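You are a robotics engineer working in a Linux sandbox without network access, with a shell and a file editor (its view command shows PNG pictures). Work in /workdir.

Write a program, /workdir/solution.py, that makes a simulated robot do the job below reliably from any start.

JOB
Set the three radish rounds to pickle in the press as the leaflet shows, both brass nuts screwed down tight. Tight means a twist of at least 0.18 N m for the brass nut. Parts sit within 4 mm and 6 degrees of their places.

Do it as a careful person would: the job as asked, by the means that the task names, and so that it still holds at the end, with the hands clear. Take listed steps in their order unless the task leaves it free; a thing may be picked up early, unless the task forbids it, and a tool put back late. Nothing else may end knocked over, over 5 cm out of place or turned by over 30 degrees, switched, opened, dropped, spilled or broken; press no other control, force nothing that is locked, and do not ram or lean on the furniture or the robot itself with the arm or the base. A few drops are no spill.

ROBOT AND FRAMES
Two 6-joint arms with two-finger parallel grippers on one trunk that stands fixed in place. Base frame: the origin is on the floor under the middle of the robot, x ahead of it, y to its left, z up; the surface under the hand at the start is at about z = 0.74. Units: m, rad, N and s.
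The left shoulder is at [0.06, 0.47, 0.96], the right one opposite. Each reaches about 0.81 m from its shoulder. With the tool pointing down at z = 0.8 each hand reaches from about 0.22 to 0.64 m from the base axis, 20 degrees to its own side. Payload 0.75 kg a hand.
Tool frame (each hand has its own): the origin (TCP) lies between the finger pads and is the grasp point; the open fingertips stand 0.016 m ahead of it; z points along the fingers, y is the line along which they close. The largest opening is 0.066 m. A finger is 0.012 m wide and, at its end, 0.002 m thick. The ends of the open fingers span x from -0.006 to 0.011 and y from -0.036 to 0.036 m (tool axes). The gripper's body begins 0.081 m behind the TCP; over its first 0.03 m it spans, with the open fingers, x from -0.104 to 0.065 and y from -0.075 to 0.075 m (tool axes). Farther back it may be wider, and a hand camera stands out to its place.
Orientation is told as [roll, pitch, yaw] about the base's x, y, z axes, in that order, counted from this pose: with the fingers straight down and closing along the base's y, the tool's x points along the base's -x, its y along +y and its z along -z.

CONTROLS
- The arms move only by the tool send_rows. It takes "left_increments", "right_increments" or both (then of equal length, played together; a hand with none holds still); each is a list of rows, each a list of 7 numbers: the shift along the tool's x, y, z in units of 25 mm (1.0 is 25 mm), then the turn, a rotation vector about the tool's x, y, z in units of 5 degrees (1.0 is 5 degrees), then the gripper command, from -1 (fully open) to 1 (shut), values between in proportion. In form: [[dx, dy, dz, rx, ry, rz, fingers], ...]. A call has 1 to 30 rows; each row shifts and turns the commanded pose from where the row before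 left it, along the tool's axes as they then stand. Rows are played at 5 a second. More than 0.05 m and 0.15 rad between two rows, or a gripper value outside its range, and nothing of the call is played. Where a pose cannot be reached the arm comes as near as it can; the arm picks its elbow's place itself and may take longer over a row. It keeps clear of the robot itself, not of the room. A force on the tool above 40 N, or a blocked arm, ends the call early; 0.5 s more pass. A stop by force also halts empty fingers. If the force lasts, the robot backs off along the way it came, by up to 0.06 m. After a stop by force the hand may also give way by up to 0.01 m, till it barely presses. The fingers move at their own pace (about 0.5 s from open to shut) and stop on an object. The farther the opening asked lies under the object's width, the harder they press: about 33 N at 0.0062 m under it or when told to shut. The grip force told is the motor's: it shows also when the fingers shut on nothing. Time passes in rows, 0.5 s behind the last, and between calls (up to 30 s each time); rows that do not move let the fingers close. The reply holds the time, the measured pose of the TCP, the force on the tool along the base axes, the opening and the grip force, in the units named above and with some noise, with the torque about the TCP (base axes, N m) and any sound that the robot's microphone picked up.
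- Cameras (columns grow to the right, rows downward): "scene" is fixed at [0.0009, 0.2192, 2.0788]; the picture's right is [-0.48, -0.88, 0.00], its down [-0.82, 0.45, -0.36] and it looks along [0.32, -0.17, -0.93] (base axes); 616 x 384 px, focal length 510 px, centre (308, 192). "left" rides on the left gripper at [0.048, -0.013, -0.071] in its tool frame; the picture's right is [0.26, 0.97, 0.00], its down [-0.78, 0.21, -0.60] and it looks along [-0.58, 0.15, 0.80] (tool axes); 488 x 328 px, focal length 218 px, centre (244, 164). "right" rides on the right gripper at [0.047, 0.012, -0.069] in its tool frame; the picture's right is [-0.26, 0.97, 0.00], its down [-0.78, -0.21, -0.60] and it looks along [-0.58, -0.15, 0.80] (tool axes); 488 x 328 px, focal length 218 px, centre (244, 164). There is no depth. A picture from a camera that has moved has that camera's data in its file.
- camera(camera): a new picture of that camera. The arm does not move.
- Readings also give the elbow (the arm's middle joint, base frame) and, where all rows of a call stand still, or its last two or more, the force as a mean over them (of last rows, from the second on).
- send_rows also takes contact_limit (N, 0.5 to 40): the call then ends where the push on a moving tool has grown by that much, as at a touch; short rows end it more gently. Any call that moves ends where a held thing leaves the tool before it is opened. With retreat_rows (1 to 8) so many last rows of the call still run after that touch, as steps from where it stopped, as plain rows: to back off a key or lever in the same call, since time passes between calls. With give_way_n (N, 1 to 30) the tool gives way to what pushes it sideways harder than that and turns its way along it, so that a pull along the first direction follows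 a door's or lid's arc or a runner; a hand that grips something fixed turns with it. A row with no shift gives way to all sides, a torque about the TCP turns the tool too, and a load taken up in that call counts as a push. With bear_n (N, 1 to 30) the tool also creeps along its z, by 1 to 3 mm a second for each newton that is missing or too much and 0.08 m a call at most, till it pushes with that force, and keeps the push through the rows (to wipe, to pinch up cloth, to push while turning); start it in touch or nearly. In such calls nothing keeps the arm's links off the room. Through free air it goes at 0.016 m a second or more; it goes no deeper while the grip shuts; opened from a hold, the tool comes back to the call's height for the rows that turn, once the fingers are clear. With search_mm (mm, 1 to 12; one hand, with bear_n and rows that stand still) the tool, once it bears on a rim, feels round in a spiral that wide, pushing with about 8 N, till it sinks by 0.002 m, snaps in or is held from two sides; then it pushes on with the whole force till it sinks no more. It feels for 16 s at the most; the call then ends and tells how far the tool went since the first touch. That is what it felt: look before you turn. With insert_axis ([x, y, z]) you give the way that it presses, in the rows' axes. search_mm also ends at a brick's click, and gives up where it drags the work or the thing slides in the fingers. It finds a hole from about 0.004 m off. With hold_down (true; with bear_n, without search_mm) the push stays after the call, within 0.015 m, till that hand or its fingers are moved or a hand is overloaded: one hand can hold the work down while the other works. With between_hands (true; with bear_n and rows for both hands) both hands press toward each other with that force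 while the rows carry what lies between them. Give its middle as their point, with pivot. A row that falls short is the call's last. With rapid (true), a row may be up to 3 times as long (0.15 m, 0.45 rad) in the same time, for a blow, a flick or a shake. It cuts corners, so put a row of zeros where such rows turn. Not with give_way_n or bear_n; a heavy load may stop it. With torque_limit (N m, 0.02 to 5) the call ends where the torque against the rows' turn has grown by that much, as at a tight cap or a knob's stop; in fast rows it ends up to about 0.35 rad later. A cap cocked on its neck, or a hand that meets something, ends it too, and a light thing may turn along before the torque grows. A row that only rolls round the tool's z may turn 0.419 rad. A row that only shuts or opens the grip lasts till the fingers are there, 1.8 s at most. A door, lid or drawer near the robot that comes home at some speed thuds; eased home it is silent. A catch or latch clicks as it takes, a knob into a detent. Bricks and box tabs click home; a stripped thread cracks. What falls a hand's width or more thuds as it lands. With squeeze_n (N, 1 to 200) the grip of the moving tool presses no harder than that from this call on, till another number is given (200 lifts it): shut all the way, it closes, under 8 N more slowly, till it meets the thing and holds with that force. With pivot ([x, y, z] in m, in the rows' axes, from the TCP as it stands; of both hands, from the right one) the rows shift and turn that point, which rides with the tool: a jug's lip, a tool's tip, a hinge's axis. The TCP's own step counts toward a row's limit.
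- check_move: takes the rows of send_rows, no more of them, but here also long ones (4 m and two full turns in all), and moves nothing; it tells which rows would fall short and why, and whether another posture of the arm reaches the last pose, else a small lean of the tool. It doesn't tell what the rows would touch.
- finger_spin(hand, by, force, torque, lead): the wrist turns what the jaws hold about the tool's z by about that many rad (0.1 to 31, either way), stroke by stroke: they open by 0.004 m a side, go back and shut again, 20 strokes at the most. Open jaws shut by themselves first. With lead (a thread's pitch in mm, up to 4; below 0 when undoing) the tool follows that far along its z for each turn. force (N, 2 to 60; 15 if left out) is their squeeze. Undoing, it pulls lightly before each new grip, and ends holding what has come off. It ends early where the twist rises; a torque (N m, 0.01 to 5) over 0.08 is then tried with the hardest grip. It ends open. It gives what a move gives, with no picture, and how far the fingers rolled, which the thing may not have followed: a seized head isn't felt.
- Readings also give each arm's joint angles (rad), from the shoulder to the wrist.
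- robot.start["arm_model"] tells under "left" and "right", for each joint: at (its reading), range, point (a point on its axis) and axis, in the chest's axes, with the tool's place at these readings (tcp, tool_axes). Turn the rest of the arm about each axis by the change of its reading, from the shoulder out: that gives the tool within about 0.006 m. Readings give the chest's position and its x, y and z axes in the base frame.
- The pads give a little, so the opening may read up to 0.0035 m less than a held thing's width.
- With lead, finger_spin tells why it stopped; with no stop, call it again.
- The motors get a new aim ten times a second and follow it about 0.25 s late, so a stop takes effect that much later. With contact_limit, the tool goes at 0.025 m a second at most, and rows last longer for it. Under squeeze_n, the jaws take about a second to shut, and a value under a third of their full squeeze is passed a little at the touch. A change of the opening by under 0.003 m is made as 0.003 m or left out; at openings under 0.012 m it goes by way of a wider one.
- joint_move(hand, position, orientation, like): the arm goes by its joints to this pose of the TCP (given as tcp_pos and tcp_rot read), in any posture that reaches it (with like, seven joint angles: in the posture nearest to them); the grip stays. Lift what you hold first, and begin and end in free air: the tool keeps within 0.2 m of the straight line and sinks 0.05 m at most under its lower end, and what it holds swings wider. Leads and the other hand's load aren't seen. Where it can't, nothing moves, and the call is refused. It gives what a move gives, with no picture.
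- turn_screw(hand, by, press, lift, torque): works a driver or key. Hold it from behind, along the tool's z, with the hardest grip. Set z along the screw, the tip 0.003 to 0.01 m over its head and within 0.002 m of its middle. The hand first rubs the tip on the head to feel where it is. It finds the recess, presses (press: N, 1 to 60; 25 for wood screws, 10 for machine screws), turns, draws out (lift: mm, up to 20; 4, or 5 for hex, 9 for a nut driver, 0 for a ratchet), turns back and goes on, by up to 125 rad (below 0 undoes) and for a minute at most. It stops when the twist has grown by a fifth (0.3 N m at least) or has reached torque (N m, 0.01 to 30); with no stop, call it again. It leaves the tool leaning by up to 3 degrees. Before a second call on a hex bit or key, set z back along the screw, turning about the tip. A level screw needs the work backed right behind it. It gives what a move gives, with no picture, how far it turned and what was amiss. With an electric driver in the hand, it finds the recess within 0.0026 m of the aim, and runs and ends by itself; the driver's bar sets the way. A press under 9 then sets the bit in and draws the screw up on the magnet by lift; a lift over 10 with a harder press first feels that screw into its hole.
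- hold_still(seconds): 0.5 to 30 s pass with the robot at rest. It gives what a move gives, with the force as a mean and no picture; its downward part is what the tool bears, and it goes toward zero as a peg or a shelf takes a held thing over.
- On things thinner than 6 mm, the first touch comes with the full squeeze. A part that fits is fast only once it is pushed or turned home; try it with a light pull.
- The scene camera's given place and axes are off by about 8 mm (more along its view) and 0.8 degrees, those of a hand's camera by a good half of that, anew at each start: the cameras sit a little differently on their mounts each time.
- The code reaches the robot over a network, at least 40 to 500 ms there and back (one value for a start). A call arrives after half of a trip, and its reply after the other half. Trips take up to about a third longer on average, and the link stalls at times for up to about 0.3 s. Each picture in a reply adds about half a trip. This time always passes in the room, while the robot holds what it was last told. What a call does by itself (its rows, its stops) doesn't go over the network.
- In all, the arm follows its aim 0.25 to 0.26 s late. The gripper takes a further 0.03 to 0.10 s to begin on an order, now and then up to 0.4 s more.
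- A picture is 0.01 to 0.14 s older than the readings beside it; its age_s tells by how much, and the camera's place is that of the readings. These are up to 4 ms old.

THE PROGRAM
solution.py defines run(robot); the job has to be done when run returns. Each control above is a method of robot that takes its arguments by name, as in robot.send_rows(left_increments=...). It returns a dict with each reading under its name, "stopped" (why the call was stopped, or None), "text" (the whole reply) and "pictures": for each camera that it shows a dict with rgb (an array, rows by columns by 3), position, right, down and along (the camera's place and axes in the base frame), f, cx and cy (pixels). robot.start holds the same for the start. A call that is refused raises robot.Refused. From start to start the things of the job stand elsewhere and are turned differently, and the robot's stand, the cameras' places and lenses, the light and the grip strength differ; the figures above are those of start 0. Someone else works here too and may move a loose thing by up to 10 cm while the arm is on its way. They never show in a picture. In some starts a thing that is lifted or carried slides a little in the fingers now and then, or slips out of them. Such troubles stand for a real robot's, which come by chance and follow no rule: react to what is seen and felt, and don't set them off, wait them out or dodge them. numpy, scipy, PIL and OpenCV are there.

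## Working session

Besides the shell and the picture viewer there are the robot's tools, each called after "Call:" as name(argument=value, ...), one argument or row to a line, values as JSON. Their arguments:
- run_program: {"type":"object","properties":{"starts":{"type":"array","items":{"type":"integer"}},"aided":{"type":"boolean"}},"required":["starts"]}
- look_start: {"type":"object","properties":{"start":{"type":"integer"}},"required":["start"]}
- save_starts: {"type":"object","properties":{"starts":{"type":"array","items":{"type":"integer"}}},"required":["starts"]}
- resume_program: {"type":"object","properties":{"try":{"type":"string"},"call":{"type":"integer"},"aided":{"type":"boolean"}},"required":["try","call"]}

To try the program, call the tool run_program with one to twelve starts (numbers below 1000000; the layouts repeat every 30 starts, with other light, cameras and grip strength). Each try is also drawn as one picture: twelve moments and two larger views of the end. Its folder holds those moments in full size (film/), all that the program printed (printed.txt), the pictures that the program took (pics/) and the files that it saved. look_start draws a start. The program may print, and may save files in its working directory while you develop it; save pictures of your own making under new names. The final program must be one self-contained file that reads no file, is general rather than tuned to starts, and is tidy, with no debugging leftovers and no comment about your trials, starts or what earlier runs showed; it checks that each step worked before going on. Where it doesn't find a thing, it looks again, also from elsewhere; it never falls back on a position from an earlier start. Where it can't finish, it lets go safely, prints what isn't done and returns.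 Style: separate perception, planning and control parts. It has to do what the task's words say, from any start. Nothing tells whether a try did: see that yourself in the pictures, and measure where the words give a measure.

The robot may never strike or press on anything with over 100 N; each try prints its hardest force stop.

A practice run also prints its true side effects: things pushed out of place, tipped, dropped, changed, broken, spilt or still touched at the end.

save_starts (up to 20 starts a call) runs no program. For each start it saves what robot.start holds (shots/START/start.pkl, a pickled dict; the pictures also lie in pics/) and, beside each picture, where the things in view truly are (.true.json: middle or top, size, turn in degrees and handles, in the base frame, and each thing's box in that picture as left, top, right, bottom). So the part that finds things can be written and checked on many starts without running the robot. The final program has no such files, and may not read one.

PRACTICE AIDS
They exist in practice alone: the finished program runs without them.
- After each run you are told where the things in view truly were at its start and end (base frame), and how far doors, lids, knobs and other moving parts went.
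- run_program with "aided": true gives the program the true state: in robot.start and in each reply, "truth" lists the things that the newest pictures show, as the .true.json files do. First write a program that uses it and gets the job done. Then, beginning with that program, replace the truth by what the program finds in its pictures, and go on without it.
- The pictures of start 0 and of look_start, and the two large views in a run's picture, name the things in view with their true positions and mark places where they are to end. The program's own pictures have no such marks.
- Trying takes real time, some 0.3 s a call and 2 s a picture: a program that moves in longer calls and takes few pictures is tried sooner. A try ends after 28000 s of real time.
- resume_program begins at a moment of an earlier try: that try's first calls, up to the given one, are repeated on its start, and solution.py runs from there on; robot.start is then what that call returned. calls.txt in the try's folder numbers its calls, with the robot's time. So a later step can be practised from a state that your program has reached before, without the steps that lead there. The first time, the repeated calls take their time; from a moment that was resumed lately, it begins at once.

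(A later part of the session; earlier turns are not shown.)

```bash
cd /workdir; cat src/50_arm.py src/60_bench.py src/61_skills.py; cat dev/rec.py dev/j1.py
```

```text
# ======================================================================================
# Control: a soft arm with friction in its joints
# ======================================================================================

class Setback(Exception):
    """A step did not go as planned; it can be tried afresh."""


class Arm:
    """Moves one tool to true poses, making up for joint offsets, sag and friction."""

    TOUCH = 4.5  # an upward force beyond this is not the joints' friction

    def __init__(self, robot, hand):
        self.robot, self.hand, self.model = robot, hand, ArmModel(hand)
        self.trim = np.zeros(6)  # what the joints have lately lacked in free air
        self.fingers, self.shot = -1.0, None
        self.load = self.hold = None  # the thing in the fingers, and its pose along the tool's axes
        self._read(robot.start)
        self.command = read_pose(robot.start, hand)

    def _read(self, reply):
        self.reply = reply
        self.joints = joints_for(self.hand, read_pose(reply, self.hand))
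        self.opening = reply[self.hand + "_opening"]
        self.borne, self.twist = reply[self.hand + "_ft_force"][2], reply[self.hand + "_moment"][2]

    @property
    def true_joints(self):
        return self.joints + self.model.offsets

    @property
    def tool(self):
        return self.model.tool(self.joints)

    def _anchor(self):
        """After a stop the robot holds the arm where it stands, and goes on from there."""
        self.command = self._aim(self.true_joints, 0)

    def _aim(self, wanted, way):
        """The command that brings the joints to these true angles, as they move this way."""
        reach = np.linalg.norm((wrist_of(forward(self.hand, wanted)) - SHOULDER[self.hand])[:2])
        sag = np.array([0, 42 * reach, 8, 0, 0, 0]) * 1e-3
        friction = np.array([4, 23 * reach, 5.5, 1, 1, 3.5]) * 1e-3
        aim = wanted - self.model.offsets - sag + way * friction + self.trim
        aim[2] = max(aim[2], 0.3)
        return forward(self.hand, aim)

    def _play(self, commands, **options):
        rows = []
        for target in commands:
            step = difference(self.command, target)
            count = max(1, math.ceil(np.linalg.norm(step[:3]) / 0.048),
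                        math.ceil(np.linalg.norm(step[3:]) / 0.145))
            start = self.command
            for k in range(1, count + 1):
                waypoint = blend(start, target, k / count)
                step = difference(self.command, waypoint)
                rows.append([*map(float, step[:3] / 0.025), *map(float, np.degrees(step[3:]) / 5),
                             self.fingers])
                self.command = waypoint
        for first in range(0, len(rows), 30):
            self._read(self.robot.send_rows(**{self.hand + "_increments": rows[first:first + 30]},
                                            **options))
            if self.reply["stopped"] or "out of reach" in self.reply["text"]:
                self._anchor()
                raise Setback(f"the {self.hand} arm stopped short ({self.reply['stopped']})")

    def press(self, path):
        """Aim through true joint angles, whatever holds the arm back; tells which way each went."""
        previous, way, commands = self.true_joints, np.zeros(6), []
        for wanted in path:
            change = np.where(np.abs(wanted - previous) > 1.5e-3, wanted - previous, 0.0)
            way, previous = np.where(change != 0, np.sign(change), way), previous + change
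            commands.append(self._aim(wanted, way))
        self._play(commands)
        return way

    def follow(self, path):
        """Go through true joint angles in free air, and learn from what the joints lack at the end."""
        way = self.press(path)
        lack = np.clip(path[-1] - self.true_joints, -0.015, 0.015)
        self.trim = np.clip(self.trim + np.where(way == 0, 0.2, 0.35) * lack, -0.02, 0.02)

    def move(self, goal, pace=0.015):
        self.follow(straight_path(self.hand, self.tool, goal, pace))

    def push(self, goal, pace=0.015, start=None):
        self.press(straight_path(self.hand, self.tool if start is None else start, goal, pace))

    def nudge(self, goal):
        """A short step. The big joints stick, so the smaller ones do their last millimetres."""
        now, wanted = self.true_joints, joints_for(self.hand, goal)
        if abs(wanted[0] - now[0]) < 0.0035:
            wanted[0] = now[0]
        kept = np.r_[wanted[0], now[1:]]
        lever = (wrist_of(forward(self.hand, kept + 1e-4 * np.eye(6)[2]))
                 - wrist_of(forward(self.hand, kept))) / 1e-4
        gap = wrist_of(goal) - wrist_of(forward(self.hand, kept))
        bend = gap[2] / lever[2] if abs(gap[2]) > 0.0015 else 0.0
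        if np.linalg.norm(gap - bend * lever) < 0.0025 and abs(gap[2]) < 0.007:
            wanted[1:3] = now[1:3] + [0, bend]
        wrist = wrist_of(forward(self.hand, wanted))
        across = (goal[:2, 3] - wrist[:2]) / HAND_LENGTH
        axis = np.r_[across, -math.sqrt(1 - across @ across)]
        R = rot_exp(np.cross(goal[:3, 2], axis)) @ goal[:3, :3]
        wanted = joints_for(self.hand, pose(wrist + HAND_LENGTH * axis, R))
        self.follow([now + 0.7 * (wanted - now), wanted])

    def miss(self, goal):
        """How far the tool is off sideways, in height and in its turn about the vertical."""
        gap = self.tool[:3, 3] - goal[:3, 3]
        return np.linalg.norm(gap[:2]), gap[2], rot_log(self.tool[:3, :3] @ goal[:3, :3].T)[2]

    def settle(self, goal, within, height=0.003, turn=0.012, rounds=6):
        for _ in range(rounds):
            aside, above, twist = self.miss(goal)
            if aside < within and abs(above) < height and abs(twist) < turn:
                break
            self.nudge(goal)

    def descend(self, goal, stride=0.008):
        """Down till something bears the tool, and no farther than goal; tells whether it met it."""
        level = self.tool[2, 3]
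        while level > goal[2, 3]:
            start = raised(self.tool, min(level - self.tool[2, 3], 0))
            level = max(level - stride, goal[2, 3])
            self.push(raised(goal, level - goal[2, 3]), 0.005, start)
            if self.borne > self.TOUCH or self.tool[2, 3] - level > 0.014:
                self.relax()
                return True
        return False

    def relax(self):
        """Take the command back to where the tool is, so that it no longer pushes."""
        rest = self._aim(self.true_joints, 0)
        self._play([blend(self.command, rest, share) for share in (0.5, 1.0)])

    def jump(self, goal):
        """Go by the robot's own joint move, which also sets the command anew."""
        aim = joints_for(self.hand, goal) - self.model.offsets
        command = forward(self.hand, aim)
        angles = Rotation.from_matrix(command[:3, :3] @ POINTING_DOWN).as_euler("xyz")
        self._read(self.robot.joint_move(hand=self.hand, position=command[:3, 3].tolist(),
                                         orientation=angles.tolist(),
                                         like=np.insert(aim, 2, 0.0).tolist()))
        self.command, self.trim = command, np.zeros(6)

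    def roll(self, angle, pace=0.4, **options):
        """Turn the hand clockwise about its own axis; tells whether it was stopped."""
        count = math.ceil(abs(angle) / pace)
        rows = [[0.0] * 5 + [math.degrees(angle / count) / 5, self.fingers]] * count
        self._read(self.robot.send_rows(**{self.hand + "_increments": rows}, **options))
        self.command = self.command @ turn_pose(angle)
        if self.reply["stopped"]:
            self._anchor()
        return bool(self.reply["stopped"])

    @property
    def rolled(self):
        """How far the hand stands clockwise of the middle of its range."""
        return SIDE[self.hand] * self.joints[5]

    def set_fingers(self, opening, **options):
        fingers = float(np.clip(1 - 2 * opening / FULL_OPENING, -1, 1))
        if fingers != self.fingers:
            self.fingers = fingers
            self._play([self.command], **options)

    def shoot(self):
        record = self.robot.camera(camera=self.hand)["pictures"][self.hand]
        joints = joints_for(self.hand, told_place(record) @ inverse(CAMERA_MOUNT[self.hand]))
        self.shot = Shot(self.hand, record["rgb"], told_lens(record), joints, self.opening)
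        return self.shot

    def blank_picture(self):
        """The camera's lens and what the fingers now cover, for planning a view."""
        return self.model.picture(self.shot._replace(opening=self.opening))


# ======================================================================================
# Control: moving about the table and looking at it
# ======================================================================================

class Bench:
    """Both arms, of which one works at a time, and what the cameras tell of the table."""

    # Swing and lean (degrees) and distance of the views from which an arm is calibrated.
    CALIBRATION_VIEWS = ((90, 45, 0.42), (-60, 45, 0.42), (-80, 15, 0.25), (110, 15, 0.25))

    def __init__(self, robot):
        self.robot, self.world = robot, World()
        self.arms = {hand: Arm(robot, hand) for hand in SIDE}
        self.models = {hand: arm.model for hand, arm in self.arms.items()}
        self.parked, self.correction = set(), np.eye(4)

    def travel(self, arm, goal):
        arm.follow(route(arm.model, Terrain(self.world, arm.load), moving_points(arm), arm.tool,
                         within_reach(arm.model, goal), 0.025 if arm.load else 0.04))

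    def park(self, *hands):
        for hand in sorted(set(hands) - self.parked):
            if self.world.clutter is not None:
                self.travel(self.arms[hand], park_pose(hand))
            self.arms[hand].jump(park_pose(hand))
            self.parked.add(hand)

    def use(self, hand):
        self.park(*(other for other in SIDE if other != hand))
        self.parked.discard(hand)
        return self.arms[hand]

    def overview(self):
        self.park(*SIDE)
        return self.robot.camera(camera="scene")["pictures"]["scene"]

    def calibrate(self):
        world, record = self.world, self.overview()
        world.search(scene_picture(record), [world.tub])
        if world.tub.pose is None:
            raise Setback("the tub is not to be seen")
        calibration = Calibration(self.models, world.tub.pose)
        for hand in SIDE:
            arm, shots = self.use(hand), []
            for swing, lean, distance in self.CALIBRATION_VIEWS:
                view = view_pose(hand, world.tub.position + 0.04 * UP, *np.radians([swing, lean]), distance)
                arm.follow(joint_path(arm.true_joints, joints_for(hand, within_reach(arm.model, view)), 0.04))
                shots.append(arm.shoot())
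            if not calibration.add_fingers(shots) or sum(calibration.add(shot, TUB, 0.55) for shot in shots) < 3:
                raise Setback(f"the {hand} camera does not show the fingers and the tub")
        self.correction = scene_correction(record, world.tub.pose, calibration.tub)
        world.place(world.tub, calibration.tub)

    def survey(self):
        """Find everything that is not yet in the tub afresh."""
        world, picture = self.world, scene_picture(self.overview(), self.correction)
        world.renew(picture)
        world.chart(picture)
        if world.missing():
            raise Setback(f"the {world.missing()[0].shape.name} is not to be seen")

    def picture(self, arm, widths=(0.25, 1.0, 2.5)):
        """A picture from the hand; what the hand holds is placed in it."""
        picture = arm.model.picture(arm.shoot())
        if arm.load:
            tool, thing = picture.place @ inverse(arm.model.mount), arm.load
            sighting = fit_in_hand(picture, thing.shape, tool, arm.hold, widths)
            if sighting.support < 0.3:
                raise Setback(f"the {thing.shape.name} has shifted in the fingers")
            thing.pose, arm.hold = sighting.pose, inverse(tool) @ sighting.pose
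        return picture

    def locate(self, picture, thing, doubt):
        """Correct the pose of a thing that lies about where it is expected."""
        sighting = fit(picture, thing.shape, thing.pose, doubt, self.world.others(thing))
        if sighting.support < 0.5 or sighting.count < 12:
            raise Setback(f"the {thing.shape.name} is not where it was")
        self.world.place(thing, sighting.pose)

    def look(self, arm, thing, near, focus=np.eye(4)):
        """Find a thing from the place round this tool pose that shows it best; returns the picture."""
        self.world.lay_flat(thing)
        self.travel(arm, vantage(self.world, arm, thing, near, focus))
        picture = self.picture(arm)
        self.locate(picture, thing, resting_doubt(thing.shape, 6, 4))
        return picture

    def look_again(self, arm, thing, shift_mm=1.5):
        """Refine a pose that was just found, if enough of the thing shows from here."""
        picture = self.picture(arm)
        if len(telling_edges(picture, thing.shape, thing.pose, self.world.others(thing))) >= 25:
            self.locate(picture, thing, (shift_mm / 1.5) ** 2 * resting_doubt(thing.shape, 1.5, 0.6))


# ======================================================================================
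# Control: carrying, sliding and drawing things
# ======================================================================================

def approach(bench, arm, thing, local, clearance):
    """Bring the open hand over its pose along the thing's axes, by sight; returns that pose."""
    arm.set_fingers(FULL_OPENING)
    bench.look(arm, thing, raised(upright(thing.pose) @ local, clearance))
    hover = within_reach(arm.model, raised(upright(thing.pose) @ local, clearance))
    bench.travel(arm, hover)
    arm.settle(hover, 0.003, 0.005, 0.03)
    bench.look_again(arm, thing)
    return upright(thing.pose) @ local


def grasp(arm, goal, grips, opening):
    """Go down round the thing and close on it."""
    arm.set_fingers(opening)
    arm.settle(raised(goal, arm.miss(goal)[1]), 0.002, 0.005)
    arm.descend(goal, stride=0.012)
    if arm.miss(goal)[1] > 0.008:
        raise Setback("the fingers came down on something")
    arm.set_fingers(0.0, squeeze_n=grips.squeeze)
    if abs(arm.opening - grips.width) > 0.005:
        raise Setback("the fingers did not close on the part")


def rise(arm, height):
    """Straight up, as far as the reach allows; a push that the arm has built up is let go first."""
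    arm.relax()
    arm.move(within_reach(arm.model, raised(arm.tool, height)), 0.01)


def back_off(bench, arm):
    """Up into free air, and find out whether the load is still there."""
    rise(arm, 0.06)
    if arm.load and arm.opening < 0.4 * GRIPS[arm.load.shape].width:
        lost, arm.load = arm.load, None
        lost.pose = arm.tool @ arm.hold
        bench.world.lay_flat(lost)
    if not arm.load:
        arm.set_fingers(FULL_OPENING)


def depth_of(shape, grip):
    """How far the fingertips reach below the thing's top."""
    return shape.size[2] - apply(grip, [0, 0, FINGERTIP])[2] + 0.004


def pick(bench, carry):
    thing, arm = carry.thing, bench.use(carry.hand)
    thing.pose = thing.pose @ carry.turn
    goal = approach(bench, arm, thing, carry.grip, depth_of(thing.shape, carry.grip) + 0.012)
    grasp(arm, goal, GRIPS[thing.shape], carry.opening)
    arm.load, arm.hold = thing, inverse(arm.tool) @ thing.pose
    arm.hold[1, 3] = inverse(carry.grip)[1, 3]
    rise(arm, 0.025)
    bench.picture(arm, widths=(1.0, 2.5))
    return arm


def release(arm, gap):
    """Open a little; tells how far the fingers have to rise to be clear of the thing."""
    thing, depth = arm.load, depth_of(arm.load.shape, inverse(arm.hold))
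    thing.pose, arm.load = arm.tool @ arm.hold, None
    arm.set_fingers(GRIPS[thing.shape].width + gap)
    return depth


def put_down(bench, arm, target):
    thing = arm.load
    bench.travel(arm, raised(target @ inverse(arm.hold), 0.03))
    bench.picture(arm)
    goal = target @ inverse(arm.hold)
    arm.move(raised(goal, 0.012))
    arm.descend(raised(goal, -0.016))
    rise(arm, release(arm, 0.014) + 0.03)
    arm.set_fingers(FULL_OPENING)
    bench.world.lay_flat(thing)
    bench.locate(bench.picture(arm), thing, resting_doubt(thing.shape, 4, 3))


def slide(bench, plan):
    """Press shut fingertips on the thing and take it along."""
    thing, arm = plan.thing, bench.use(plan.hand)
    press = approach(bench, arm, thing, inverse(upright(thing.pose)) @ plan.press, 0.02)
    arm.set_fingers(0.0, squeeze_n=200)
    arm.descend(raised(press, -0.016))
    press = arm.tool
    arm.push(raised(press, -0.011))
    haul(arm, raised(press, -0.011), plan.shift)
    thing.pose = shifted(thing.pose, (arm.tool - press)[:3, 3] * [1, 1, 0])
    rise(arm, 0.05)


def haul(arm, start, shift):
    """Draw something along the table; the aim leads by as much as friction needs."""
    goal, aim = shifted(start, shift), start
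    for _ in range(6):
        rest = (goal - arm.tool)[:3, 3] * [1, 1, 0]
        if rest @ unit(shift) < 0.003 or np.linalg.norm((aim - arm.tool)[:2, 3]) > 0.06:
            break
        arm.push(shifted(aim, rest), 0.008, aim)
        aim = shifted(aim, rest)
    arm.relax()


def drag(bench, plan):
    """Take the tub by a post and draw it along."""
    tub, arm = bench.world.tub, bench.use(plan.hand)
    local = plan.post @ plan.grip
    goal = approach(bench, arm, tub, local, depth_of(TUB, local) + 0.012)
    grasp(arm, goal, GRIPS[POST], GRIPS[POST].width + 0.016)
    start = arm.tool
    haul(arm, start, plan.shift)
    post = (tub.pose @ plan.post + arm.tool - start)[:2, 3]
    along = unit(post - (tub.pose @ inverse(plan.post))[:2, 3]) * np.sign(plan.post[0, 3])
    bench.world.place(tub, flat_pose(*(post - along * plan.post[0, 3]), math.atan2(*along[::-1])))
    arm.set_fingers(GRIPS[POST].width + 0.016)
    rise(arm, depth_of(TUB, local) + 0.03)
    arm.set_fingers(FULL_OPENING)
    bench.locate(bench.picture(arm), tub, resting_doubt(TUB, 8, 5))

import pickle, time, traceback
MAX_SETBACKS=3
np.set_printoptions(suppress=True,precision=1,linewidth=200)
class Recorder:
    def __init__(s,robot): s._r=robot; s.start=robot.start; s.Refused=robot.Refused; s.log=[('start',{},robot.start)]; s.out=open('dev.txt','w'); s.truth=robot.start.get('truth'); s.t=0; s.n=0; s.fits=[]
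    def __getattr__(s,name):
        if name.startswith('__'): raise AttributeError(name)
        def call(**kw):
            rep=getattr(s._r,name)(**kw); s.n+=1; s.log.append((name,kw,{k:v for k,v in dict(rep).items() if k!='pictures' or name=='camera'})); s.truth=rep.get('truth') or s.truth; s.t=rep.get('t',s.t); return rep
        return call
    def P(s,*a): print(f'[{s.n} {s.t:.0f}s]',*a,file=s.out,flush=True)
    def save(s,**extra): pickle.dump(dict(log=s.log,fits=s.fits,**extra),open('log.pkl','wb'))
_SH={'press tub':TUB,'drain grid':GRID,'radish round':RADISH,'pressing plate':PLATE,'cross bar':BAR,'brass nut':NUT,'small cutting board':BOARD}
def instrument(robot):
    G=globals(); P=robot.P; old_fit=G['fit']
    def fit_(picture,shape,prior,cov,others=(),tries=3):
        s=old_fit(picture,shape,prior,cov,others,tries)
        if picture.rgb.shape[0]==328 and shape.name!='fingers' and abs(picture.place[2,3])>.1:
            d=difference(prior,s.pose); tr=[t for t in robot.truth or [] if _SH.get(t['name']) is shape]; e=''
            if tr:
                c=apply(s.pose,[0,0,shape.corners[:,2].max()/2]); t=min(tr,key=lambda t:np.linalg.norm(c-t['centre'])); e=f"err {(c-t['centre'])*1e3} yaw {math.degrees(wrap(yaw_of(s.pose)-math.radians(t['yaw']),math.pi)) if shape.symmetry else 0:.1f} tilt {math.degrees(tilt_of(s.pose)):.1f}/{t.get('tilt')}"
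            robot.fits.append(dict(n=robot.n,place=picture.place,lens=picture.lens,blocked=np.packbits(picture.blocked),shape=shape.name,prior=prior,cov=cov,pose=s.pose,others=[(a.name,b) for a,b in others],truth=robot.truth))
            P('   fit',shape.name[:5],f'{s.support:.2f}/{s.count:.0f}',d[:3]*1e3,np.degrees(d[3:]),e)
        return s
    G['fit']=fit_
    for name in ('settle','descend'):
        def wrapm(old,name=name):
            def f(self,goal,*a,**k):
                n=robot.n; r=old(self,goal,*a,**k); P('  ',name,self.hand[0],robot.n-n,np.array(self.miss(goal))*1e3,r if r is not None else ''); return r
            return f
        setattr(Arm,name,wrapm(getattr(Arm,name)))
    for name in ('roll',):
        def wrapm(old,name=name):
            def f(self,*a,**k):
                T=self.tool; r=old(self,*a,**k); (abs(a[0])>.1 and (a[0]<0 or not r)) or P('  ',name,round(a[0],2),'moved',(self.tool-T)[:3,3]*1e3,'q6',round(self.rolled,2),'lag',round(SIDE[self.hand]*joints_for(self.hand,self.command)[5]-self.rolled,3),'F',self.reply[self.hand+'_ft_force'],'M',self.reply[self.hand+'_moment'][2],'open',round(self.opening*1e3,1),'|',(self.reply['stopped'] or '')[:90],[l for l in self.reply['text'].split('\n') if 'heard' in l],'| true',true_nuts(robot)); return r
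            return f
        setattr(Arm,name,wrapm(getattr(Arm,name)))
    old_h=G['hole_heights']
    def hh(b,a): r=old_h(b,a); P('   holes',np.array(r)*1e3,[(apply(inverse(b.world.tub.pose)@a.load.pose@p,[0,0,0])*1e3)[:2] for p in POST_PLACES]); return r
    G['hole_heights']=hh
    old_r=Job.recover
    def recover(self,why): P('SETBACK',why); robot.setbacks=getattr(robot,'_r') and robot.__dict__.get('setbacks',0)+1; assert robot.setbacks<=MAX_SETBACKS; old_r(self,why)
    Job.recover=recover
    old_f=Arm.set_fingers
    def sf(self,o,**k):
        n=robot.n; old_f(self,o,**k)
        if robot.n>n and o<.066: P('   fingers',round(o*1e3),'->',round(self.opening*1e3,1),self.reply[self.hand+'_gripper_force'])
    Arm.set_fingers=sf
    old_p=Job.perform
    def perform(self,m):
        checkpoint(self,robot)
        if isinstance(m,Carry): P('CARRY',m.thing.shape.name,m.hand,'lean',round(math.degrees(math.asin(-m.grip[2,0]))),'merit',round(m.merit,1),m.thing.position[:2]*1e3,'->',m.seat.name if m.seat else m.target[:2,3]*1e3)
        elif isinstance(m,Slide): P('SLIDE',m.thing.shape.name,m.hand,round(math.degrees(math.acos(-m.press[2,2]))),m.thing.position[:2]*1e3,m.shift[:2]*1e3)
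        else: P('DRAG',m.hand,m.shift[:2]*1e3)
        old_p(self,m)
        if isinstance(m,Carry) and m.seat and m.thing.seat is not None: P('  SEAT est',(m.thing.seat-m.seat.pose)[:3,3]*1e3,'true',true_seats(robot,self.world,m.thing.shape))
    Job.perform=perform
def true_seats(robot,W,shape):
    tub=[t for t in robot.truth or [] if t['name']=='press tub']
    if not tub: return None
    y=math.radians(tub[0]['yaw']); y+=math.pi*(math.cos(y-yaw_of(W.tub.pose))<0); V=inverse(flat_pose(*tub[0]['centre'][:2],y))
    return [((apply(V,t['centre'])-[0,0,shape.size[2]/2])*1e3,t.get('tilt')) for t in robot.truth if _SH.get(t['name']) is shape and np.linalg.norm(apply(V,t['centre'])[:2]/[.125,.05])<1]
def true_nuts(robot):
    tub=[t for t in robot.truth or [] if t['name']=='press tub']
    return tub and [((np.array(t['centre'])-[*tub[0]['centre'][:2],.749])*1e3,t['yaw'],t.get('tilt')) for t in robot.truth if t['name']=='brass nut' and t['centre'][2]>.8]+[tub[0]['yaw']]+[(t['foot_top_z'],t['tilt']) for t in robot.truth if t['name']=='cross bar']
def checkpoint(job,robot):
    b=job.bench; W=b.world
    pickle.dump(dict(arms={h:{k:(v and tuple(v) if k=='shot' else v if k not in('load',) else v and W.things.index(v)) for k,v in a.__dict__.items() if k not in('robot','model','reply')} for h,a in b.arms.items()},errors={h:m.errors for h,m in b.models.items()},
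        things=[(t.pose,t.seat) for t in W.things],bare=W.bare,clutter=W.clutter,parked=b.parked,correction=b.correction,board_moved=job.planner.board_moved,n=robot.n),open(f'cp{robot.n}.pkl','wb'))
def restore(job,robot,path):
    d=pickle.load(open(path,'rb')); b=job.bench; W=b.world
    for h,a in b.arms.items():
        a.__dict__.update(d['arms'][h]); a.model.errors=d['errors'][h]; a.shot=Shot(*a.shot)
        if a.load is not None: a.load=W.things[a.load]
    for t,(p,s) in zip(W.things,d['things']): t.pose,t.seat=p,s
    W.bare,W.clutter,b.parked,b.correction,job.planner.board_moved=d['bare'],d['clutter'],d['parked'],d['correction'],d['board_moved']; robot.n=d['n']
def run(robot):
    robot=Recorder(robot); instrument(robot); job=Job(robot); P=robot.P; off=0
    try:
        if RESUME: restore(job,robot,RESUME); off=robot.n
        else: job.bench.calibrate(); job.bench.survey(); P('surveyed')
        job.place_tub(); seats=[GRID_SEAT,*RADISH_SEATS,PLATE_SEAT,BAR_SEAT,*NUT_SEATS]
        for s in seats[sum(t.seat is not None for t in job.world.things):UPTO]: job.fill(s)
        checkpoint(job,robot); job.bench.park(*SIDE)
    except Exception: P(traceback.format_exc()[-900:])
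    finally: robot.save(errors={h:m.errors for h,m in job.bench.models.items()},offset=off)
```

```bash
cd /workdir; cat src/40_poses.py src/41_room.py src/42_grips.py src/43_planner.py
```

```text
# ======================================================================================
# Planning: poses that a hand can reach
# ======================================================================================

def bearing(hand, point):
    """Direction of a point as seen from the shoulder."""
    return math.atan2(*(point[:2] - SHOULDER[hand][:2])[::-1])


def tool_turn(facing, lean=0.0, toward=None):
    """The camera looks along facing; the fingers lean from the vertical toward a direction."""
    toward = facing if toward is None else toward
    return rot_exp(lean * heading(toward - math.pi / 2)) @ rot_z(facing) @ POINTING_DOWN


def reach_slack(model, T):
    """How far the arm is from its limits at one pose or a stack of poses (rad)."""
    q1, q2, q3, q4, q5, q6 = np.moveaxis(joints_for(model.hand, T) - model.offsets, -1, 0)
    return np.min([1.16 - q2, (q3 - 0.56) / 2, 2.6 - q3, 2.0 - np.abs(q1), 1.9 - np.abs(q4),
                   (q5 - 0.15) / 2, 2.12 - q5, 2.85 - np.abs(q6)], axis=0)


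def within_reach(model, T):
    """T, drawn back toward the shoulder as far as the elbow needs."""
    while (joints_for(model.hand, T) - model.offsets)[2] < 0.62:
        T = shifted(T, -0.003 * heading(bearing(model.hand, wrist_of(T))))
    return T


def park_pose(hand):
    position = np.array([0.27, -0.60 * SIDE[hand], 1.05])
    return pose(position, tool_turn(0.0))


def view_pose(hand, point, swing, lean, distance):
    """A tool pose whose camera sees the point beside the fingertips."""
    outward = bearing(hand, point)
    R = tool_turn(outward + SIDE[hand] * swing, lean, outward)
    sight = unit([-0.3, -0.1 * SIDE[hand], 1.0])
    return pose(point - R @ (CAMERA_MOUNT[hand][:3, 3] + distance * sight), R)


def easing(length):
    """Shares of a way that is so many rows long, with the last rows slowing down."""
    left = np.r_[np.arange(math.ceil(length - 0.6) - 1, -1, -1) + 0.6, 0.15]
    return np.r_[1 - left[left < length] / max(length, 1e-6), 1.0]


def straight_path(hand, start, goal, pace):
    step = difference(start, goal)
    length = max(np.linalg.norm(step[:3]) / pace, np.linalg.norm(step[3:]) / (4 * pace))
    return [joints_for(hand, blend(start, goal, share)) for share in easing(length)]


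def joint_path(start, goal, pace):
    length = max(np.linalg.norm((goal - start)[:3]) * 0.5 / pace,
                 np.linalg.norm((goal - start)[3:]) / (3.5 * pace))
    return [start + share * (goal - start) for share in easing(length)]


# ======================================================================================
# Planning: the room that a hand needs
# ======================================================================================

def box_points(low, high, spacing):
    """Points on the faces of a box."""
    axes = [np.linspace(a, b, 2 + int((b - a) / spacing)) for a, b in zip(low, high)]
    points = np.array(list(itertools.product(*axes)))
    return points[((points == low) | (points == high)).any(1)]


@functools.lru_cache(maxsize=None)
def hand_points(hand, opening):
    """Points on a hand, in its tool frame; all but the fingers are taken a little too large."""
    points = []
    for behind_tip in (0, 5, 10, 16, 22, 29, 36, 44, 53, 62, 72):
        flare = max(behind_tip - 44, 0) * 0.4
        for x in np.linspace(-4 - 0.172 * behind_tip - flare, 9 + 0.243 * behind_tip + flare / 4, 4):
            for y in opening / MM / 2 + np.array([0, min(1.7 + 0.455 * behind_tip, 24)]):
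                points += [(x, y, 16 - behind_tip), (x, -y, 16 - behind_tip)]
    camera_y = CAMERA_MOUNT[hand][1, 3] / MM
    rail = box_points((-32, -79, -100), (32, 79, -66), 13)
    camera = box_points((34, camera_y - 16, -100), (66, camera_y + 16, -54), 13)
    housing = box_points((-119, -29, -139), (-32, 29, -80), 15)
    wrist = [circle(84, 14)[0] - depth * UP for depth in range(115, 220, 20)]
    return np.vstack([points, rail, camera, housing, *wrist]) * MM


def underside_points(shape):
    half = shape.size / 2
    if not shape.symmetry:
        return np.vstack([circle(shape.size[0], 16)[0], circle(half[0], 6)[0]])
    return box_points((-half[0], -half[1], 0), (half[0], half[1], 0), 0.009)


def moving_points(arm):
    """Points on the open hand and under what it holds."""
    points = hand_points(arm.hand, FULL_OPENING)
    return np.vstack([points, apply(arm.hold, underside_points(arm.load.shape))]) if arm.load else points


class Terrain:
    """The heights of all that stands on the table, but for some excluded things."""

    RASTER = Raster(0.001)
    MARGINS = (0.0, 0.002, 0.004, 0.007, 0.012)

    def __init__(self, world, *excluded):
        solids = [apply(T, corners) for shape, T in world.others(*excluded)
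                  for corners in shape.footprints]
        heights = np.full(self.RASTER.shape, TABLE_Z, np.float32)
        for corners in sorted(solids, key=lambda corners: corners[:, 2].max()):
            cv2.fillConvexPoly(heights, self.RASTER.hull(corners), corners[:, 2].max())
        self.heights = np.maximum(heights, self.RASTER.resampled(world.clutter))
        self.bare = self.RASTER.resampled(world.bare) > 0
        self.layers = [cv2.dilate(self.heights, self.RASTER.disc(m)) for m in self.MARGINS]

    def reserve(self, points):
        """Nothing is to be put down within the hull of these points."""
        self.bare = cv2.fillConvexPoly(self.bare.astype(np.uint8), self.RASTER.hull(points), 0) > 0

    def room(self, tools, points):
        """For each tool pose, the widest margin that its points keep; below 0 if they collide."""
        placed = apply_all(tools, points)
        cells = self.RASTER.cells(placed)
        cleared = sum((placed[..., 2] > layer[cells]).all(1) for layer in self.layers)
        return np.r_[-1.0, self.MARGINS][cleared]

    def crowding(self, shape, poses, margin):
        """For each pose of a thing, how much of it lacks this margin of free, level ground."""
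        free = (self.bare & (np.abs(self.heights - poses[0, 2, 3]) < 0.003)).astype(np.uint8)
        gaps = cv2.distanceTransform(free, cv2.DIST_L2, 3) * self.RASTER.cell
        cells = self.RASTER.cells(apply_all(poses, underside_points(shape)))
        return np.maximum(1 - gaps[cells] / margin, 0).sum(1)


def route(model, terrain, points, start, goal, pace):
    """Joint angles that lead from start to goal, up and over whatever lies between."""
    for level in np.arange(min(start[2, 3], goal[2, 3]), 1.1, 0.015):
        ends = [T if T[2, 3] >= level else within_reach(model, raised(T, level - T[2, 3]))
                for T in (start, goal)]
        first, last = joints_for(model.hand, np.array(ends))
        tools = np.array([forward(model.hand, q) for q in np.linspace(first, last, 40)])
        if terrain.room(raised(tools, -0.018), points).min() >= Terrain.MARGINS[-1]:
            break
    path = joint_path(first, last, pace)
    if ends[0] is not start:
        path = straight_path(model.hand, start, ends[0], 0.6 * pace) + path
    if ends[1] is not goal:
        path += straight_path(model.hand, ends[1], goal, 0.6 * pace)
    return path


def vantage(world, arm, thing, near, focus):
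    """The tool pose, turned like near and not far from it, that tells best where the thing is.

    The focus is the pose, along the thing's axes, that matters the most.
    """
    offsets = np.array(list(itertools.product(*[np.arange(-0.12, 0.13, 0.03)] * 2, (0.02, 0.045, 0.08))))
    tools = shifted(near, offsets)
    room = Terrain(world, arm.load).room(raised(tools, -0.015), moving_points(arm))
    usable = (reach_slack(arm.model, tools) > 0.01) & (room >= Terrain.MARGINS[-1])
    picture, shape = arm.blank_picture(), thing.shape
    stiffness = np.linalg.inv(resting_doubt(shape, 6, 4))

    def cost(k):
        picture.place = tools[k] @ arm.model.mount
        others = world.others(thing, arm.load) + ([(arm.load.shape, tools[k] @ arm.hold)] if arm.load else [])
        index = telling_edges(picture, shape, thing.pose, others)
        if len(index) < 20:
            return np.inf
        J = edge_jacobian(picture, thing.pose, shape.point[index],
                          edge_frames(picture, shape, thing.pose, index)[1])
        variance = np.diag(carried(np.linalg.inv(J.T @ J / 9 + stiffness), np.eye(4), focus))
        doubt = math.sqrt(variance[:2].sum() + bool(shape.symmetry) * variance[5] * 0.1 ** 2)
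        return doubt + 0.012 * np.linalg.norm(offsets[k] - 0.035 * UP)

    return tools[min(np.flatnonzero(usable), key=cost)] if usable.any() else raised(near, 0.045)


# ======================================================================================
# Planning: how each part can be held, and where it belongs
# ======================================================================================

PINCH = np.array([2.5, 0.0, 8.0]) * MM  # the point of the tool that is put on a grip's spot
# Shut fingers that slide a thing: how far they lean, and how far the hand is swung (degrees).
PRESS_STYLES = [(0, 0), (20, 0), (33, 0), (40, 0), (47, 0),
                *((lean, side * swing) for lean, swing in ((34, 90), (40, 90), (40, 30), (47, 60))
                  for side in (-1, 1))]
LEANS = (-30, -25, -20, -15, -8, 0, 8, 15, 20, 25, 30, 35, 40, 45)


class Grips:
    """Tool poses along a thing's own axes. The fingers always close level."""

    def __init__(self, shape, spots, facings, width, squeeze):
        styles = list(itertools.product(spots, np.radians(facings), np.radians(LEANS)))
        turns = [tool_turn(facing, lean) for _, facing, lean in styles]
        self.poses = np.array([pose(np.array(spot) * MM - R @ PINCH, R)
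                               for (spot, _, _), R in zip(styles, turns)])
        self.spots = np.array([spot for spot, _, _ in styles]) * MM
        self.leans = np.array([lean for _, _, lean in styles])
        self.costs = 0.6 * self.leans ** 2 + 8 * np.linalg.norm(self.spots[:, :2], axis=1)
        self.turns = np.array([turn_pose(yaw) for yaw in
                               np.arange(0, 6.28, shape.symmetry or math.pi / 12)])
        self.width, self.squeeze = width * MM, squeeze


GRIPS = {
    GRID: Grips(GRID, [(28, y, 18) for y in (-20, -10, 0, 10, 20)], (-90, 90), 4, 30),
    RADISH: Grips(RADISH, [(0, 0, 20)], (0,), 46, 12),
    PLATE: Grips(PLATE, [(x, 0, 25) for x in (-22, -11, 0, 11, 22)], (0,), 26, 30),
    BAR: Grips(BAR, [(x, 0, 11) for x in (-POST_X, -72, -35, 0, 35, 72)], (0,), 32, 40),
    NUT: Grips(NUT, [(-1.5, 0, 10.5), (0, 0, 14)], (0,), 28, 40),
    POST: Grips(POST, [(0, 0, 50), (0, 0, 77)], (0,), 18, 40),
}

# A seat lies along the tub's axes; a part enters it from so high, and styles tells which grips do.
Seat = namedtuple("Seat", "name shape pose entry styles")


def seat(name, shape, x, z, entry, styles=True):
    return Seat(name, shape, pose(np.array([x, 0, z]) * MM), (entry - z) * MM, styles)


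GRID_SEAT = seat("the grid in the tub", GRID, 0, 22, 66)
RADISH_SEATS = [seat(f"a radish round in bay {k + 2}", RADISH, 56 * k, 27, 66) for k in (0, -1, 1)]
PLATE_SEAT = seat("the plate on the rounds", PLATE, 0, 49, 66)
BAR_SEAT = seat("the bar on the posts", BAR, 0, 89, 117,
                (GRIPS[BAR].leans >= 0) & (GRIPS[BAR].spots[:, 0] < -0.1))
NUT_SEATS = [seat(f"nut {k + 1} screwed tight", NUT, POST_X * side, 105, 117,
                  (GRIPS[NUT].leans == 0) & (GRIPS[NUT].spots[:, 2] < 0.012))
             for k, side in enumerate((-1, 1))]


# ======================================================================================
# Planning: the next move that brings a part nearer to its seat
# ======================================================================================

# The hand takes the thing at thing.pose @ turn @ grip and lets it go at target @ grip.
Carry = namedtuple("Carry", "merit thing hand grip turn opening target seat")
Option = namedtuple("Option", "merit turn")
Slide = namedtuple("Slide", "thing hand press shift")
Drag = namedtuple("Drag", "hand post grip shift")

TUB_REACH = (0.475, 0.008)  # no farther ahead and aside, each hand gets straight over its post
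BOARD_LEEWAY = 0.028


def flood(regions, source):
    """Steps from the source cell to each cell, where each step keeps within one of the regions."""
    steps = np.full(regions[0].shape, np.inf)
    steps[source] = 0
    for count in range(1, sum(steps.shape)):
        kernel = cv2.getStructuringElement(cv2.MORPH_CROSS if count % 2 else cv2.MORPH_RECT, (3, 3))
        for region in regions:
            front = cv2.dilate((region & (steps < count)).astype(np.uint8), kernel) > 0
            steps[front & region & np.isinf(steps)] = count
    return steps


def upright(T):
    return flat_pose(*T[:2, 3], yaw_of(T), T[2, 3])


def widened(points, margin):
    return np.vstack([points + offset for offset in circle(2 * margin, 8)[0]])


class Planner:
    """Chooses hands, grips and stopovers by the reach and the room that they leave."""

    def __init__(self, world, models):
        self.world, self.models = world, models
        self.random = np.random.default_rng(0)
        self.board_moved = False  # it is eased aside once at the most

    def _merits(self, hand, terrain, shape, T, opening, rise=0.05):
        """Merit of each grip (rows) at each turn that leaves the thing the same (columns)."""
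        grips, model = GRIPS[shape], self.models[hand]
        tools = (T @ grips.turns)[None] @ grips.poses[:, None]
        slack = np.minimum(reach_slack(model, tools), reach_slack(model, raised(tools, rise)))
        room = np.full(slack.shape, -1.0)
        room[slack > 0] = terrain.room(tools[slack > 0], hand_points(hand, opening))
        merits = np.minimum(slack / 0.08, 1) + 0.1 * slack + 14 * np.sqrt(np.abs(room))
        return np.where(room < 0, -np.inf, merits - grips.costs[:, None] / 2)

    def _options(self, terrain, shape, T, opening, rise=0.05, styles=True):
        """For each hand and grip: its merit at the best of those turns, and that turn."""
        merits = np.array([self._merits(hand, terrain, shape, T, opening, rise) for hand in SIDE])
        return Option(np.where(styles, merits.max(2), -np.inf), merits.argmax(2))

    def _seat_options(self, terrain, seat):
        return self._options(terrain, seat.shape, self.world.tub.pose @ seat.pose,
                             GRIPS[seat.shape].width + 0.002, seat.entry + 0.005, seat.styles)

    def _pick_options(self, terrain, thing):
        """Open wide where there is room, else narrowly."""
        found = []
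        for gap, cost in ((0.016, 0.0), (0.007, 0.6)):
            opening = GRIPS[thing.shape].width + gap
            option = self._options(terrain, thing.shape, self.world.resting(thing), opening)
            found.append((Option(option.merit - cost, option.turn), opening))
        return found

    @staticmethod
    def _pairing(first, second):
        """Merits of holding on from one pose to the other; the worse end counts the more."""
        return np.minimum(first.merit, second.merit) + (first.merit + second.merit) / 2

    def _carry(self, thing, picks, place, target, seat=None):
        grips, carries = GRIPS[thing.shape], []
        for pick, opening in picks:
            merits = self._pairing(pick, place)
            best = np.unravel_index(merits.argmax(), merits.shape)
            carries.append(Carry(merits[best], thing, list(SIDE)[best[0]], grips.poses[best[1]],
                                 grips.turns[pick.turn[best]], opening,
                                 target @ grips.turns[place.turn[best]], seat))
        return self._best(carries)

    @staticmethod
    def _best(carries):
        return max((c for c in carries if c and c.merit > -np.inf), key=lambda c: c.merit, default=None)

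    def direct(self, thing, seat):
        terrain = Terrain(self.world, thing)
        return self._carry(thing, self._pick_options(terrain, thing), self._seat_options(terrain, seat),
                           self.world.tub.pose @ seat.pose, seat)

    def _free_spots(self, terrain, thing):
        """Poses on the table or the board at which the thing would lie well clear of all else."""
        places = list(itertools.product(np.arange(0.24, 0.64, 0.015), np.arange(-0.4, 0.41, 0.015)))
        yaws = np.arange(0, thing.shape.symmetry or 0.1, math.pi / 8)
        spots = []
        for level, margin in ((TABLE_Z, 0.016), (TABLE_Z + BOARD.size[2], 0.008)):
            poses = np.array([flat_pose(x, y, yaw, level) for x, y in places for yaw in yaws])
            spots += list(poses[terrain.crowding(thing.shape, poses, margin) == 0])
        return [spots[k] for k in self.random.permutation(len(spots))[:300]]

    def stopover(self, thing, seat=None, keep_off=None):
        """A carry to a free spot: one from which the seat is reached, or one off the given points."""
        terrain, shape = Terrain(self.world, thing), thing.shape
        if keep_off is not None:
            terrain.reserve(keep_off)
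        picks = self._pick_options(terrain, thing)
        if not any(np.isfinite(pick.merit).any() for pick, _ in picks):
            return None
        onward, carries = seat and self._seat_options(terrain, seat), []
        for spot in self._free_spots(terrain, thing):
            place = self._options(terrain, shape, spot, picks[0][1])
            carry = self._carry(thing, picks, place, spot)
            if carry:
                legs = sorted((carry.merit, self._pairing(place, onward if seat else place).max()))
                way = np.linalg.norm(spot[:3, 3] - thing.position)
                carries.append(carry._replace(merit=0.8 * legs[0] + 0.2 * legs[1] - way - 0.8))
        return self._best(carries)

    def rest_for(self, arm):
        """A free spot nearby on which the hand can put down its load, as it now holds it."""
        thing, grips = arm.load, GRIPS[arm.load.shape]
        terrain = Terrain(self.world, thing)
        spots = (np.array(self._free_spots(terrain, thing))[:, None] @ grips.turns).reshape(-1, 4, 4)
        tools = spots @ inverse(arm.hold)
        slack = np.minimum(reach_slack(arm.model, tools), reach_slack(arm.model, raised(tools, 0.05)))
        room = terrain.room(raised(tools, 0.004), hand_points(arm.hand, grips.width + 0.016))
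        ways = np.linalg.norm((tools - arm.tool)[:, :3], axis=(1, 2))
        return spots[np.argmax(np.minimum(slack, 0.08) * 20 + 2 * np.sign(room) + 80 * room.clip(0) - 0.3 * ways)]

    def _presses(self, thing, shifts, passable):
        """Ways to put shut fingertips on top of the thing, and at which shifts each is feasible."""
        shape, presses, feasible = thing.shape, [], []
        around = Terrain(self.world, thing)
        itself = Terrain(self.world, *(t for t in self.world.things if t is not thing))
        spots = np.array(list(itertools.product((0, -1, 1), (0, -1, 1), (0,))), float)
        spots = (spots if shape.symmetry else unit(spots)) * (shape.size / 2 - 0.011)
        for spot, (lean, swing), hand in itertools.product(spots, np.radians(PRESS_STYLES), SIDE):
            point = apply(thing.pose, spot + shape.top_at(spot) * UP)
            R = tool_turn(bearing(hand, point) + swing, lean, bearing(hand, point))
            press = pose(point - R @ [PINCH[0], 0, FINGERTIP], R)
            press = raised(press, np.abs(R[2, :2]) @ [0.0065, 0.0022])
            if itself.room(raised(press, 0.003)[None], hand_points(hand, 0.0)) > 0:
                tools, model = shifted(press, shifts), self.models[hand]
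                fine = passable & (reach_slack(model, raised(tools, -0.012)) > 0.005)
                fine &= reach_slack(model, raised(tools, 0.03)) > 0
                fine[fine] = around.room(raised(tools[fine], 0.003), hand_points(hand, 0.0)) >= 0.004
                presses.append((hand, press))
                feasible.append(fine)
        return presses, np.array(feasible)

    def slide(self, thing, seat):
        """A straight slide toward the nearest place from which the thing can be carried home."""
        terrain, shape, half = Terrain(self.world, thing), thing.shape, 26
        here, cells = (half, half), np.dstack(np.indices((2 * half + 1,) * 2))
        shifts = (cells - here) @ np.eye(2, 3) * 0.01
        poses = shifted(flat_pose(*thing.position[:2], yaw_of(thing.pose)), shifts)
        crowding = terrain.crowding(shape, poses.reshape(-1, 4, 4), 0.008).reshape(poses.shape[:2])
        presses, feasible = self._presses(thing, shifts, crowding <= crowding[here] + 0.5)
        regions = [feasible[[hand == other for other, _ in presses]].any(0) for hand in SIDE]
        way, onward = flood(regions, here), self._seat_options(terrain, seat)
        merits = np.full(way.shape, -np.inf)
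        for cell in map(tuple, cells[np.isfinite(way) & (crowding == 0) & (cells.sum(2) % 2 == 0)]):
            pick = self._options(terrain, shape, poses[cell], GRIPS[shape].width + 0.016)
            merits[cell] = self._pairing(pick, onward).max() - 0.04 * way[cell]
        if np.isinf(merits.max()):
            return None
        rest = flood(regions, np.unravel_index(merits.argmax(), merits.shape))
        for cell in sorted(map(tuple, cells[rest < rest[here] - 1]), key=lambda c: rest[c] + 0.3 * way[c]):
            rows, columns = np.round(np.linspace(here, cell, 2 * half)).astype(int).T
            for k in np.flatnonzero(feasible[:, rows, columns].all(1)):
                return Slide(thing, *presses[k], shifts[cell])
        return None

    def unblock(self, thing):
        """A carry that takes a loose neighbour away from the thing."""
        around = widened(apply(thing.pose, thing.shape.corners), 0.09)
        for other in self.world.loose_within(around, thing):
            carry = self.stopover(other, keep_off=around)
            if carry:
                return carry
        return None

    def next_move(self, things, seat):
        """The best move toward putting one of these alike things on the seat."""
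        direct = self._best(self.direct(thing, seat) for thing in things)
        if direct and direct.merit > 2.8:
            return direct
        if np.isinf(self._seat_options(Terrain(self.world), seat).merit.max()):
            return None
        return (self._best([direct, *(self.stopover(thing, seat) for thing in things)])
                or next(filter(None, (self.slide(thing, seat) for thing in things)), None)
                or self.unblock(things[0]))

    def _tub_place(self, tub):
        """The place for the tub between the arms, and how far the board keeps it from there."""
        posts = np.array([(tub @ post)[:2, 3] for post in POST_PLACES])
        posts[:, 0] = np.minimum(posts[:, 0], TUB_REACH[0])
        place = flat_pose(posts[:, 0].mean(), np.clip(tub[1, 3], -TUB_REACH[1], TUB_REACH[1]),
                          math.atan2(*(posts[1] - posts[0])[::-1]), tub[2, 3])
        terrain = Terrain(self.world, *(t for t in self.world.things if t is not self.world.board))
        allowed = terrain.crowding(TUB, tub[None], 0.006)[0] + 0.5
        for short in np.arange(0, 0.08, 0.004):
            lane = np.array([blend(tub, shifted(place, [short, 0, 0]), k / 5) for k in range(1, 6)])
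            if terrain.crowding(TUB, lane, 0.006).max() <= allowed:
                return lane[-1], short
        return place, 0.0

    def _board_slide(self, distance):
        shifts = np.linspace(0, [-min(distance, BOARD_LEEWAY), 0, 0], 4)
        presses, feasible = self._presses(self.world.board, shifts, np.ones(4, bool))
        usable = np.flatnonzero(feasible.all(1))
        return Slide(self.world.board, *presses[usable[0]], shifts[-1]) if len(usable) else None

    def tub_move(self):
        """The next move that brings the tub within easy reach of both arms; None once it is."""
        tub = self.world.tub
        place, short = self._tub_place(upright(tub.pose))
        if short > 0.01 and not self.board_moved:
            self.board_moved = True
            return self._board_slide(short + 0.004) or self.tub_move()
        if max(np.linalg.norm(((place - tub.pose) @ post)[:2, 3]) for post in POST_PLACES) < 0.009:
            return None
        lane = np.vstack([apply(T, TUB.footprints[0]) for T in (tub.pose, place)])
        for thing in self.world.loose_within(lane, tub):
            carry = self.stopover(thing, keep_off=widened(lane, 0.02))
            if carry:
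                return carry
        with_tub, without = Terrain(self.world), Terrain(self.world, tub)
        grips, drags = GRIPS[POST], []
        for post, hand in itertools.product(POST_PLACES, SIDE):
            start = upright(tub.pose) @ post
            shift = (place @ post - start)[:3, 3]
            merits = np.minimum(self._merits(hand, with_tub, POST, start, grips.width + 0.016),
                                self._merits(hand, without, POST, shifted(start, shift), grips.width))
            style, turn = np.unravel_index(merits.argmax(), merits.shape)
            pulling = shift @ unit(start[:3, 3] - tub.position)
            if merits.max() > -np.inf and np.linalg.norm(shift) > 0.005:
                drags.append((pulling + np.linalg.norm(shift) + 0.001 * merits.max(),
                              Drag(hand, post, grips.turns[turn] @ grips.poses[style], shift)))
        return max(drags, key=lambda drag: drag[0])[1] if drags else None
```

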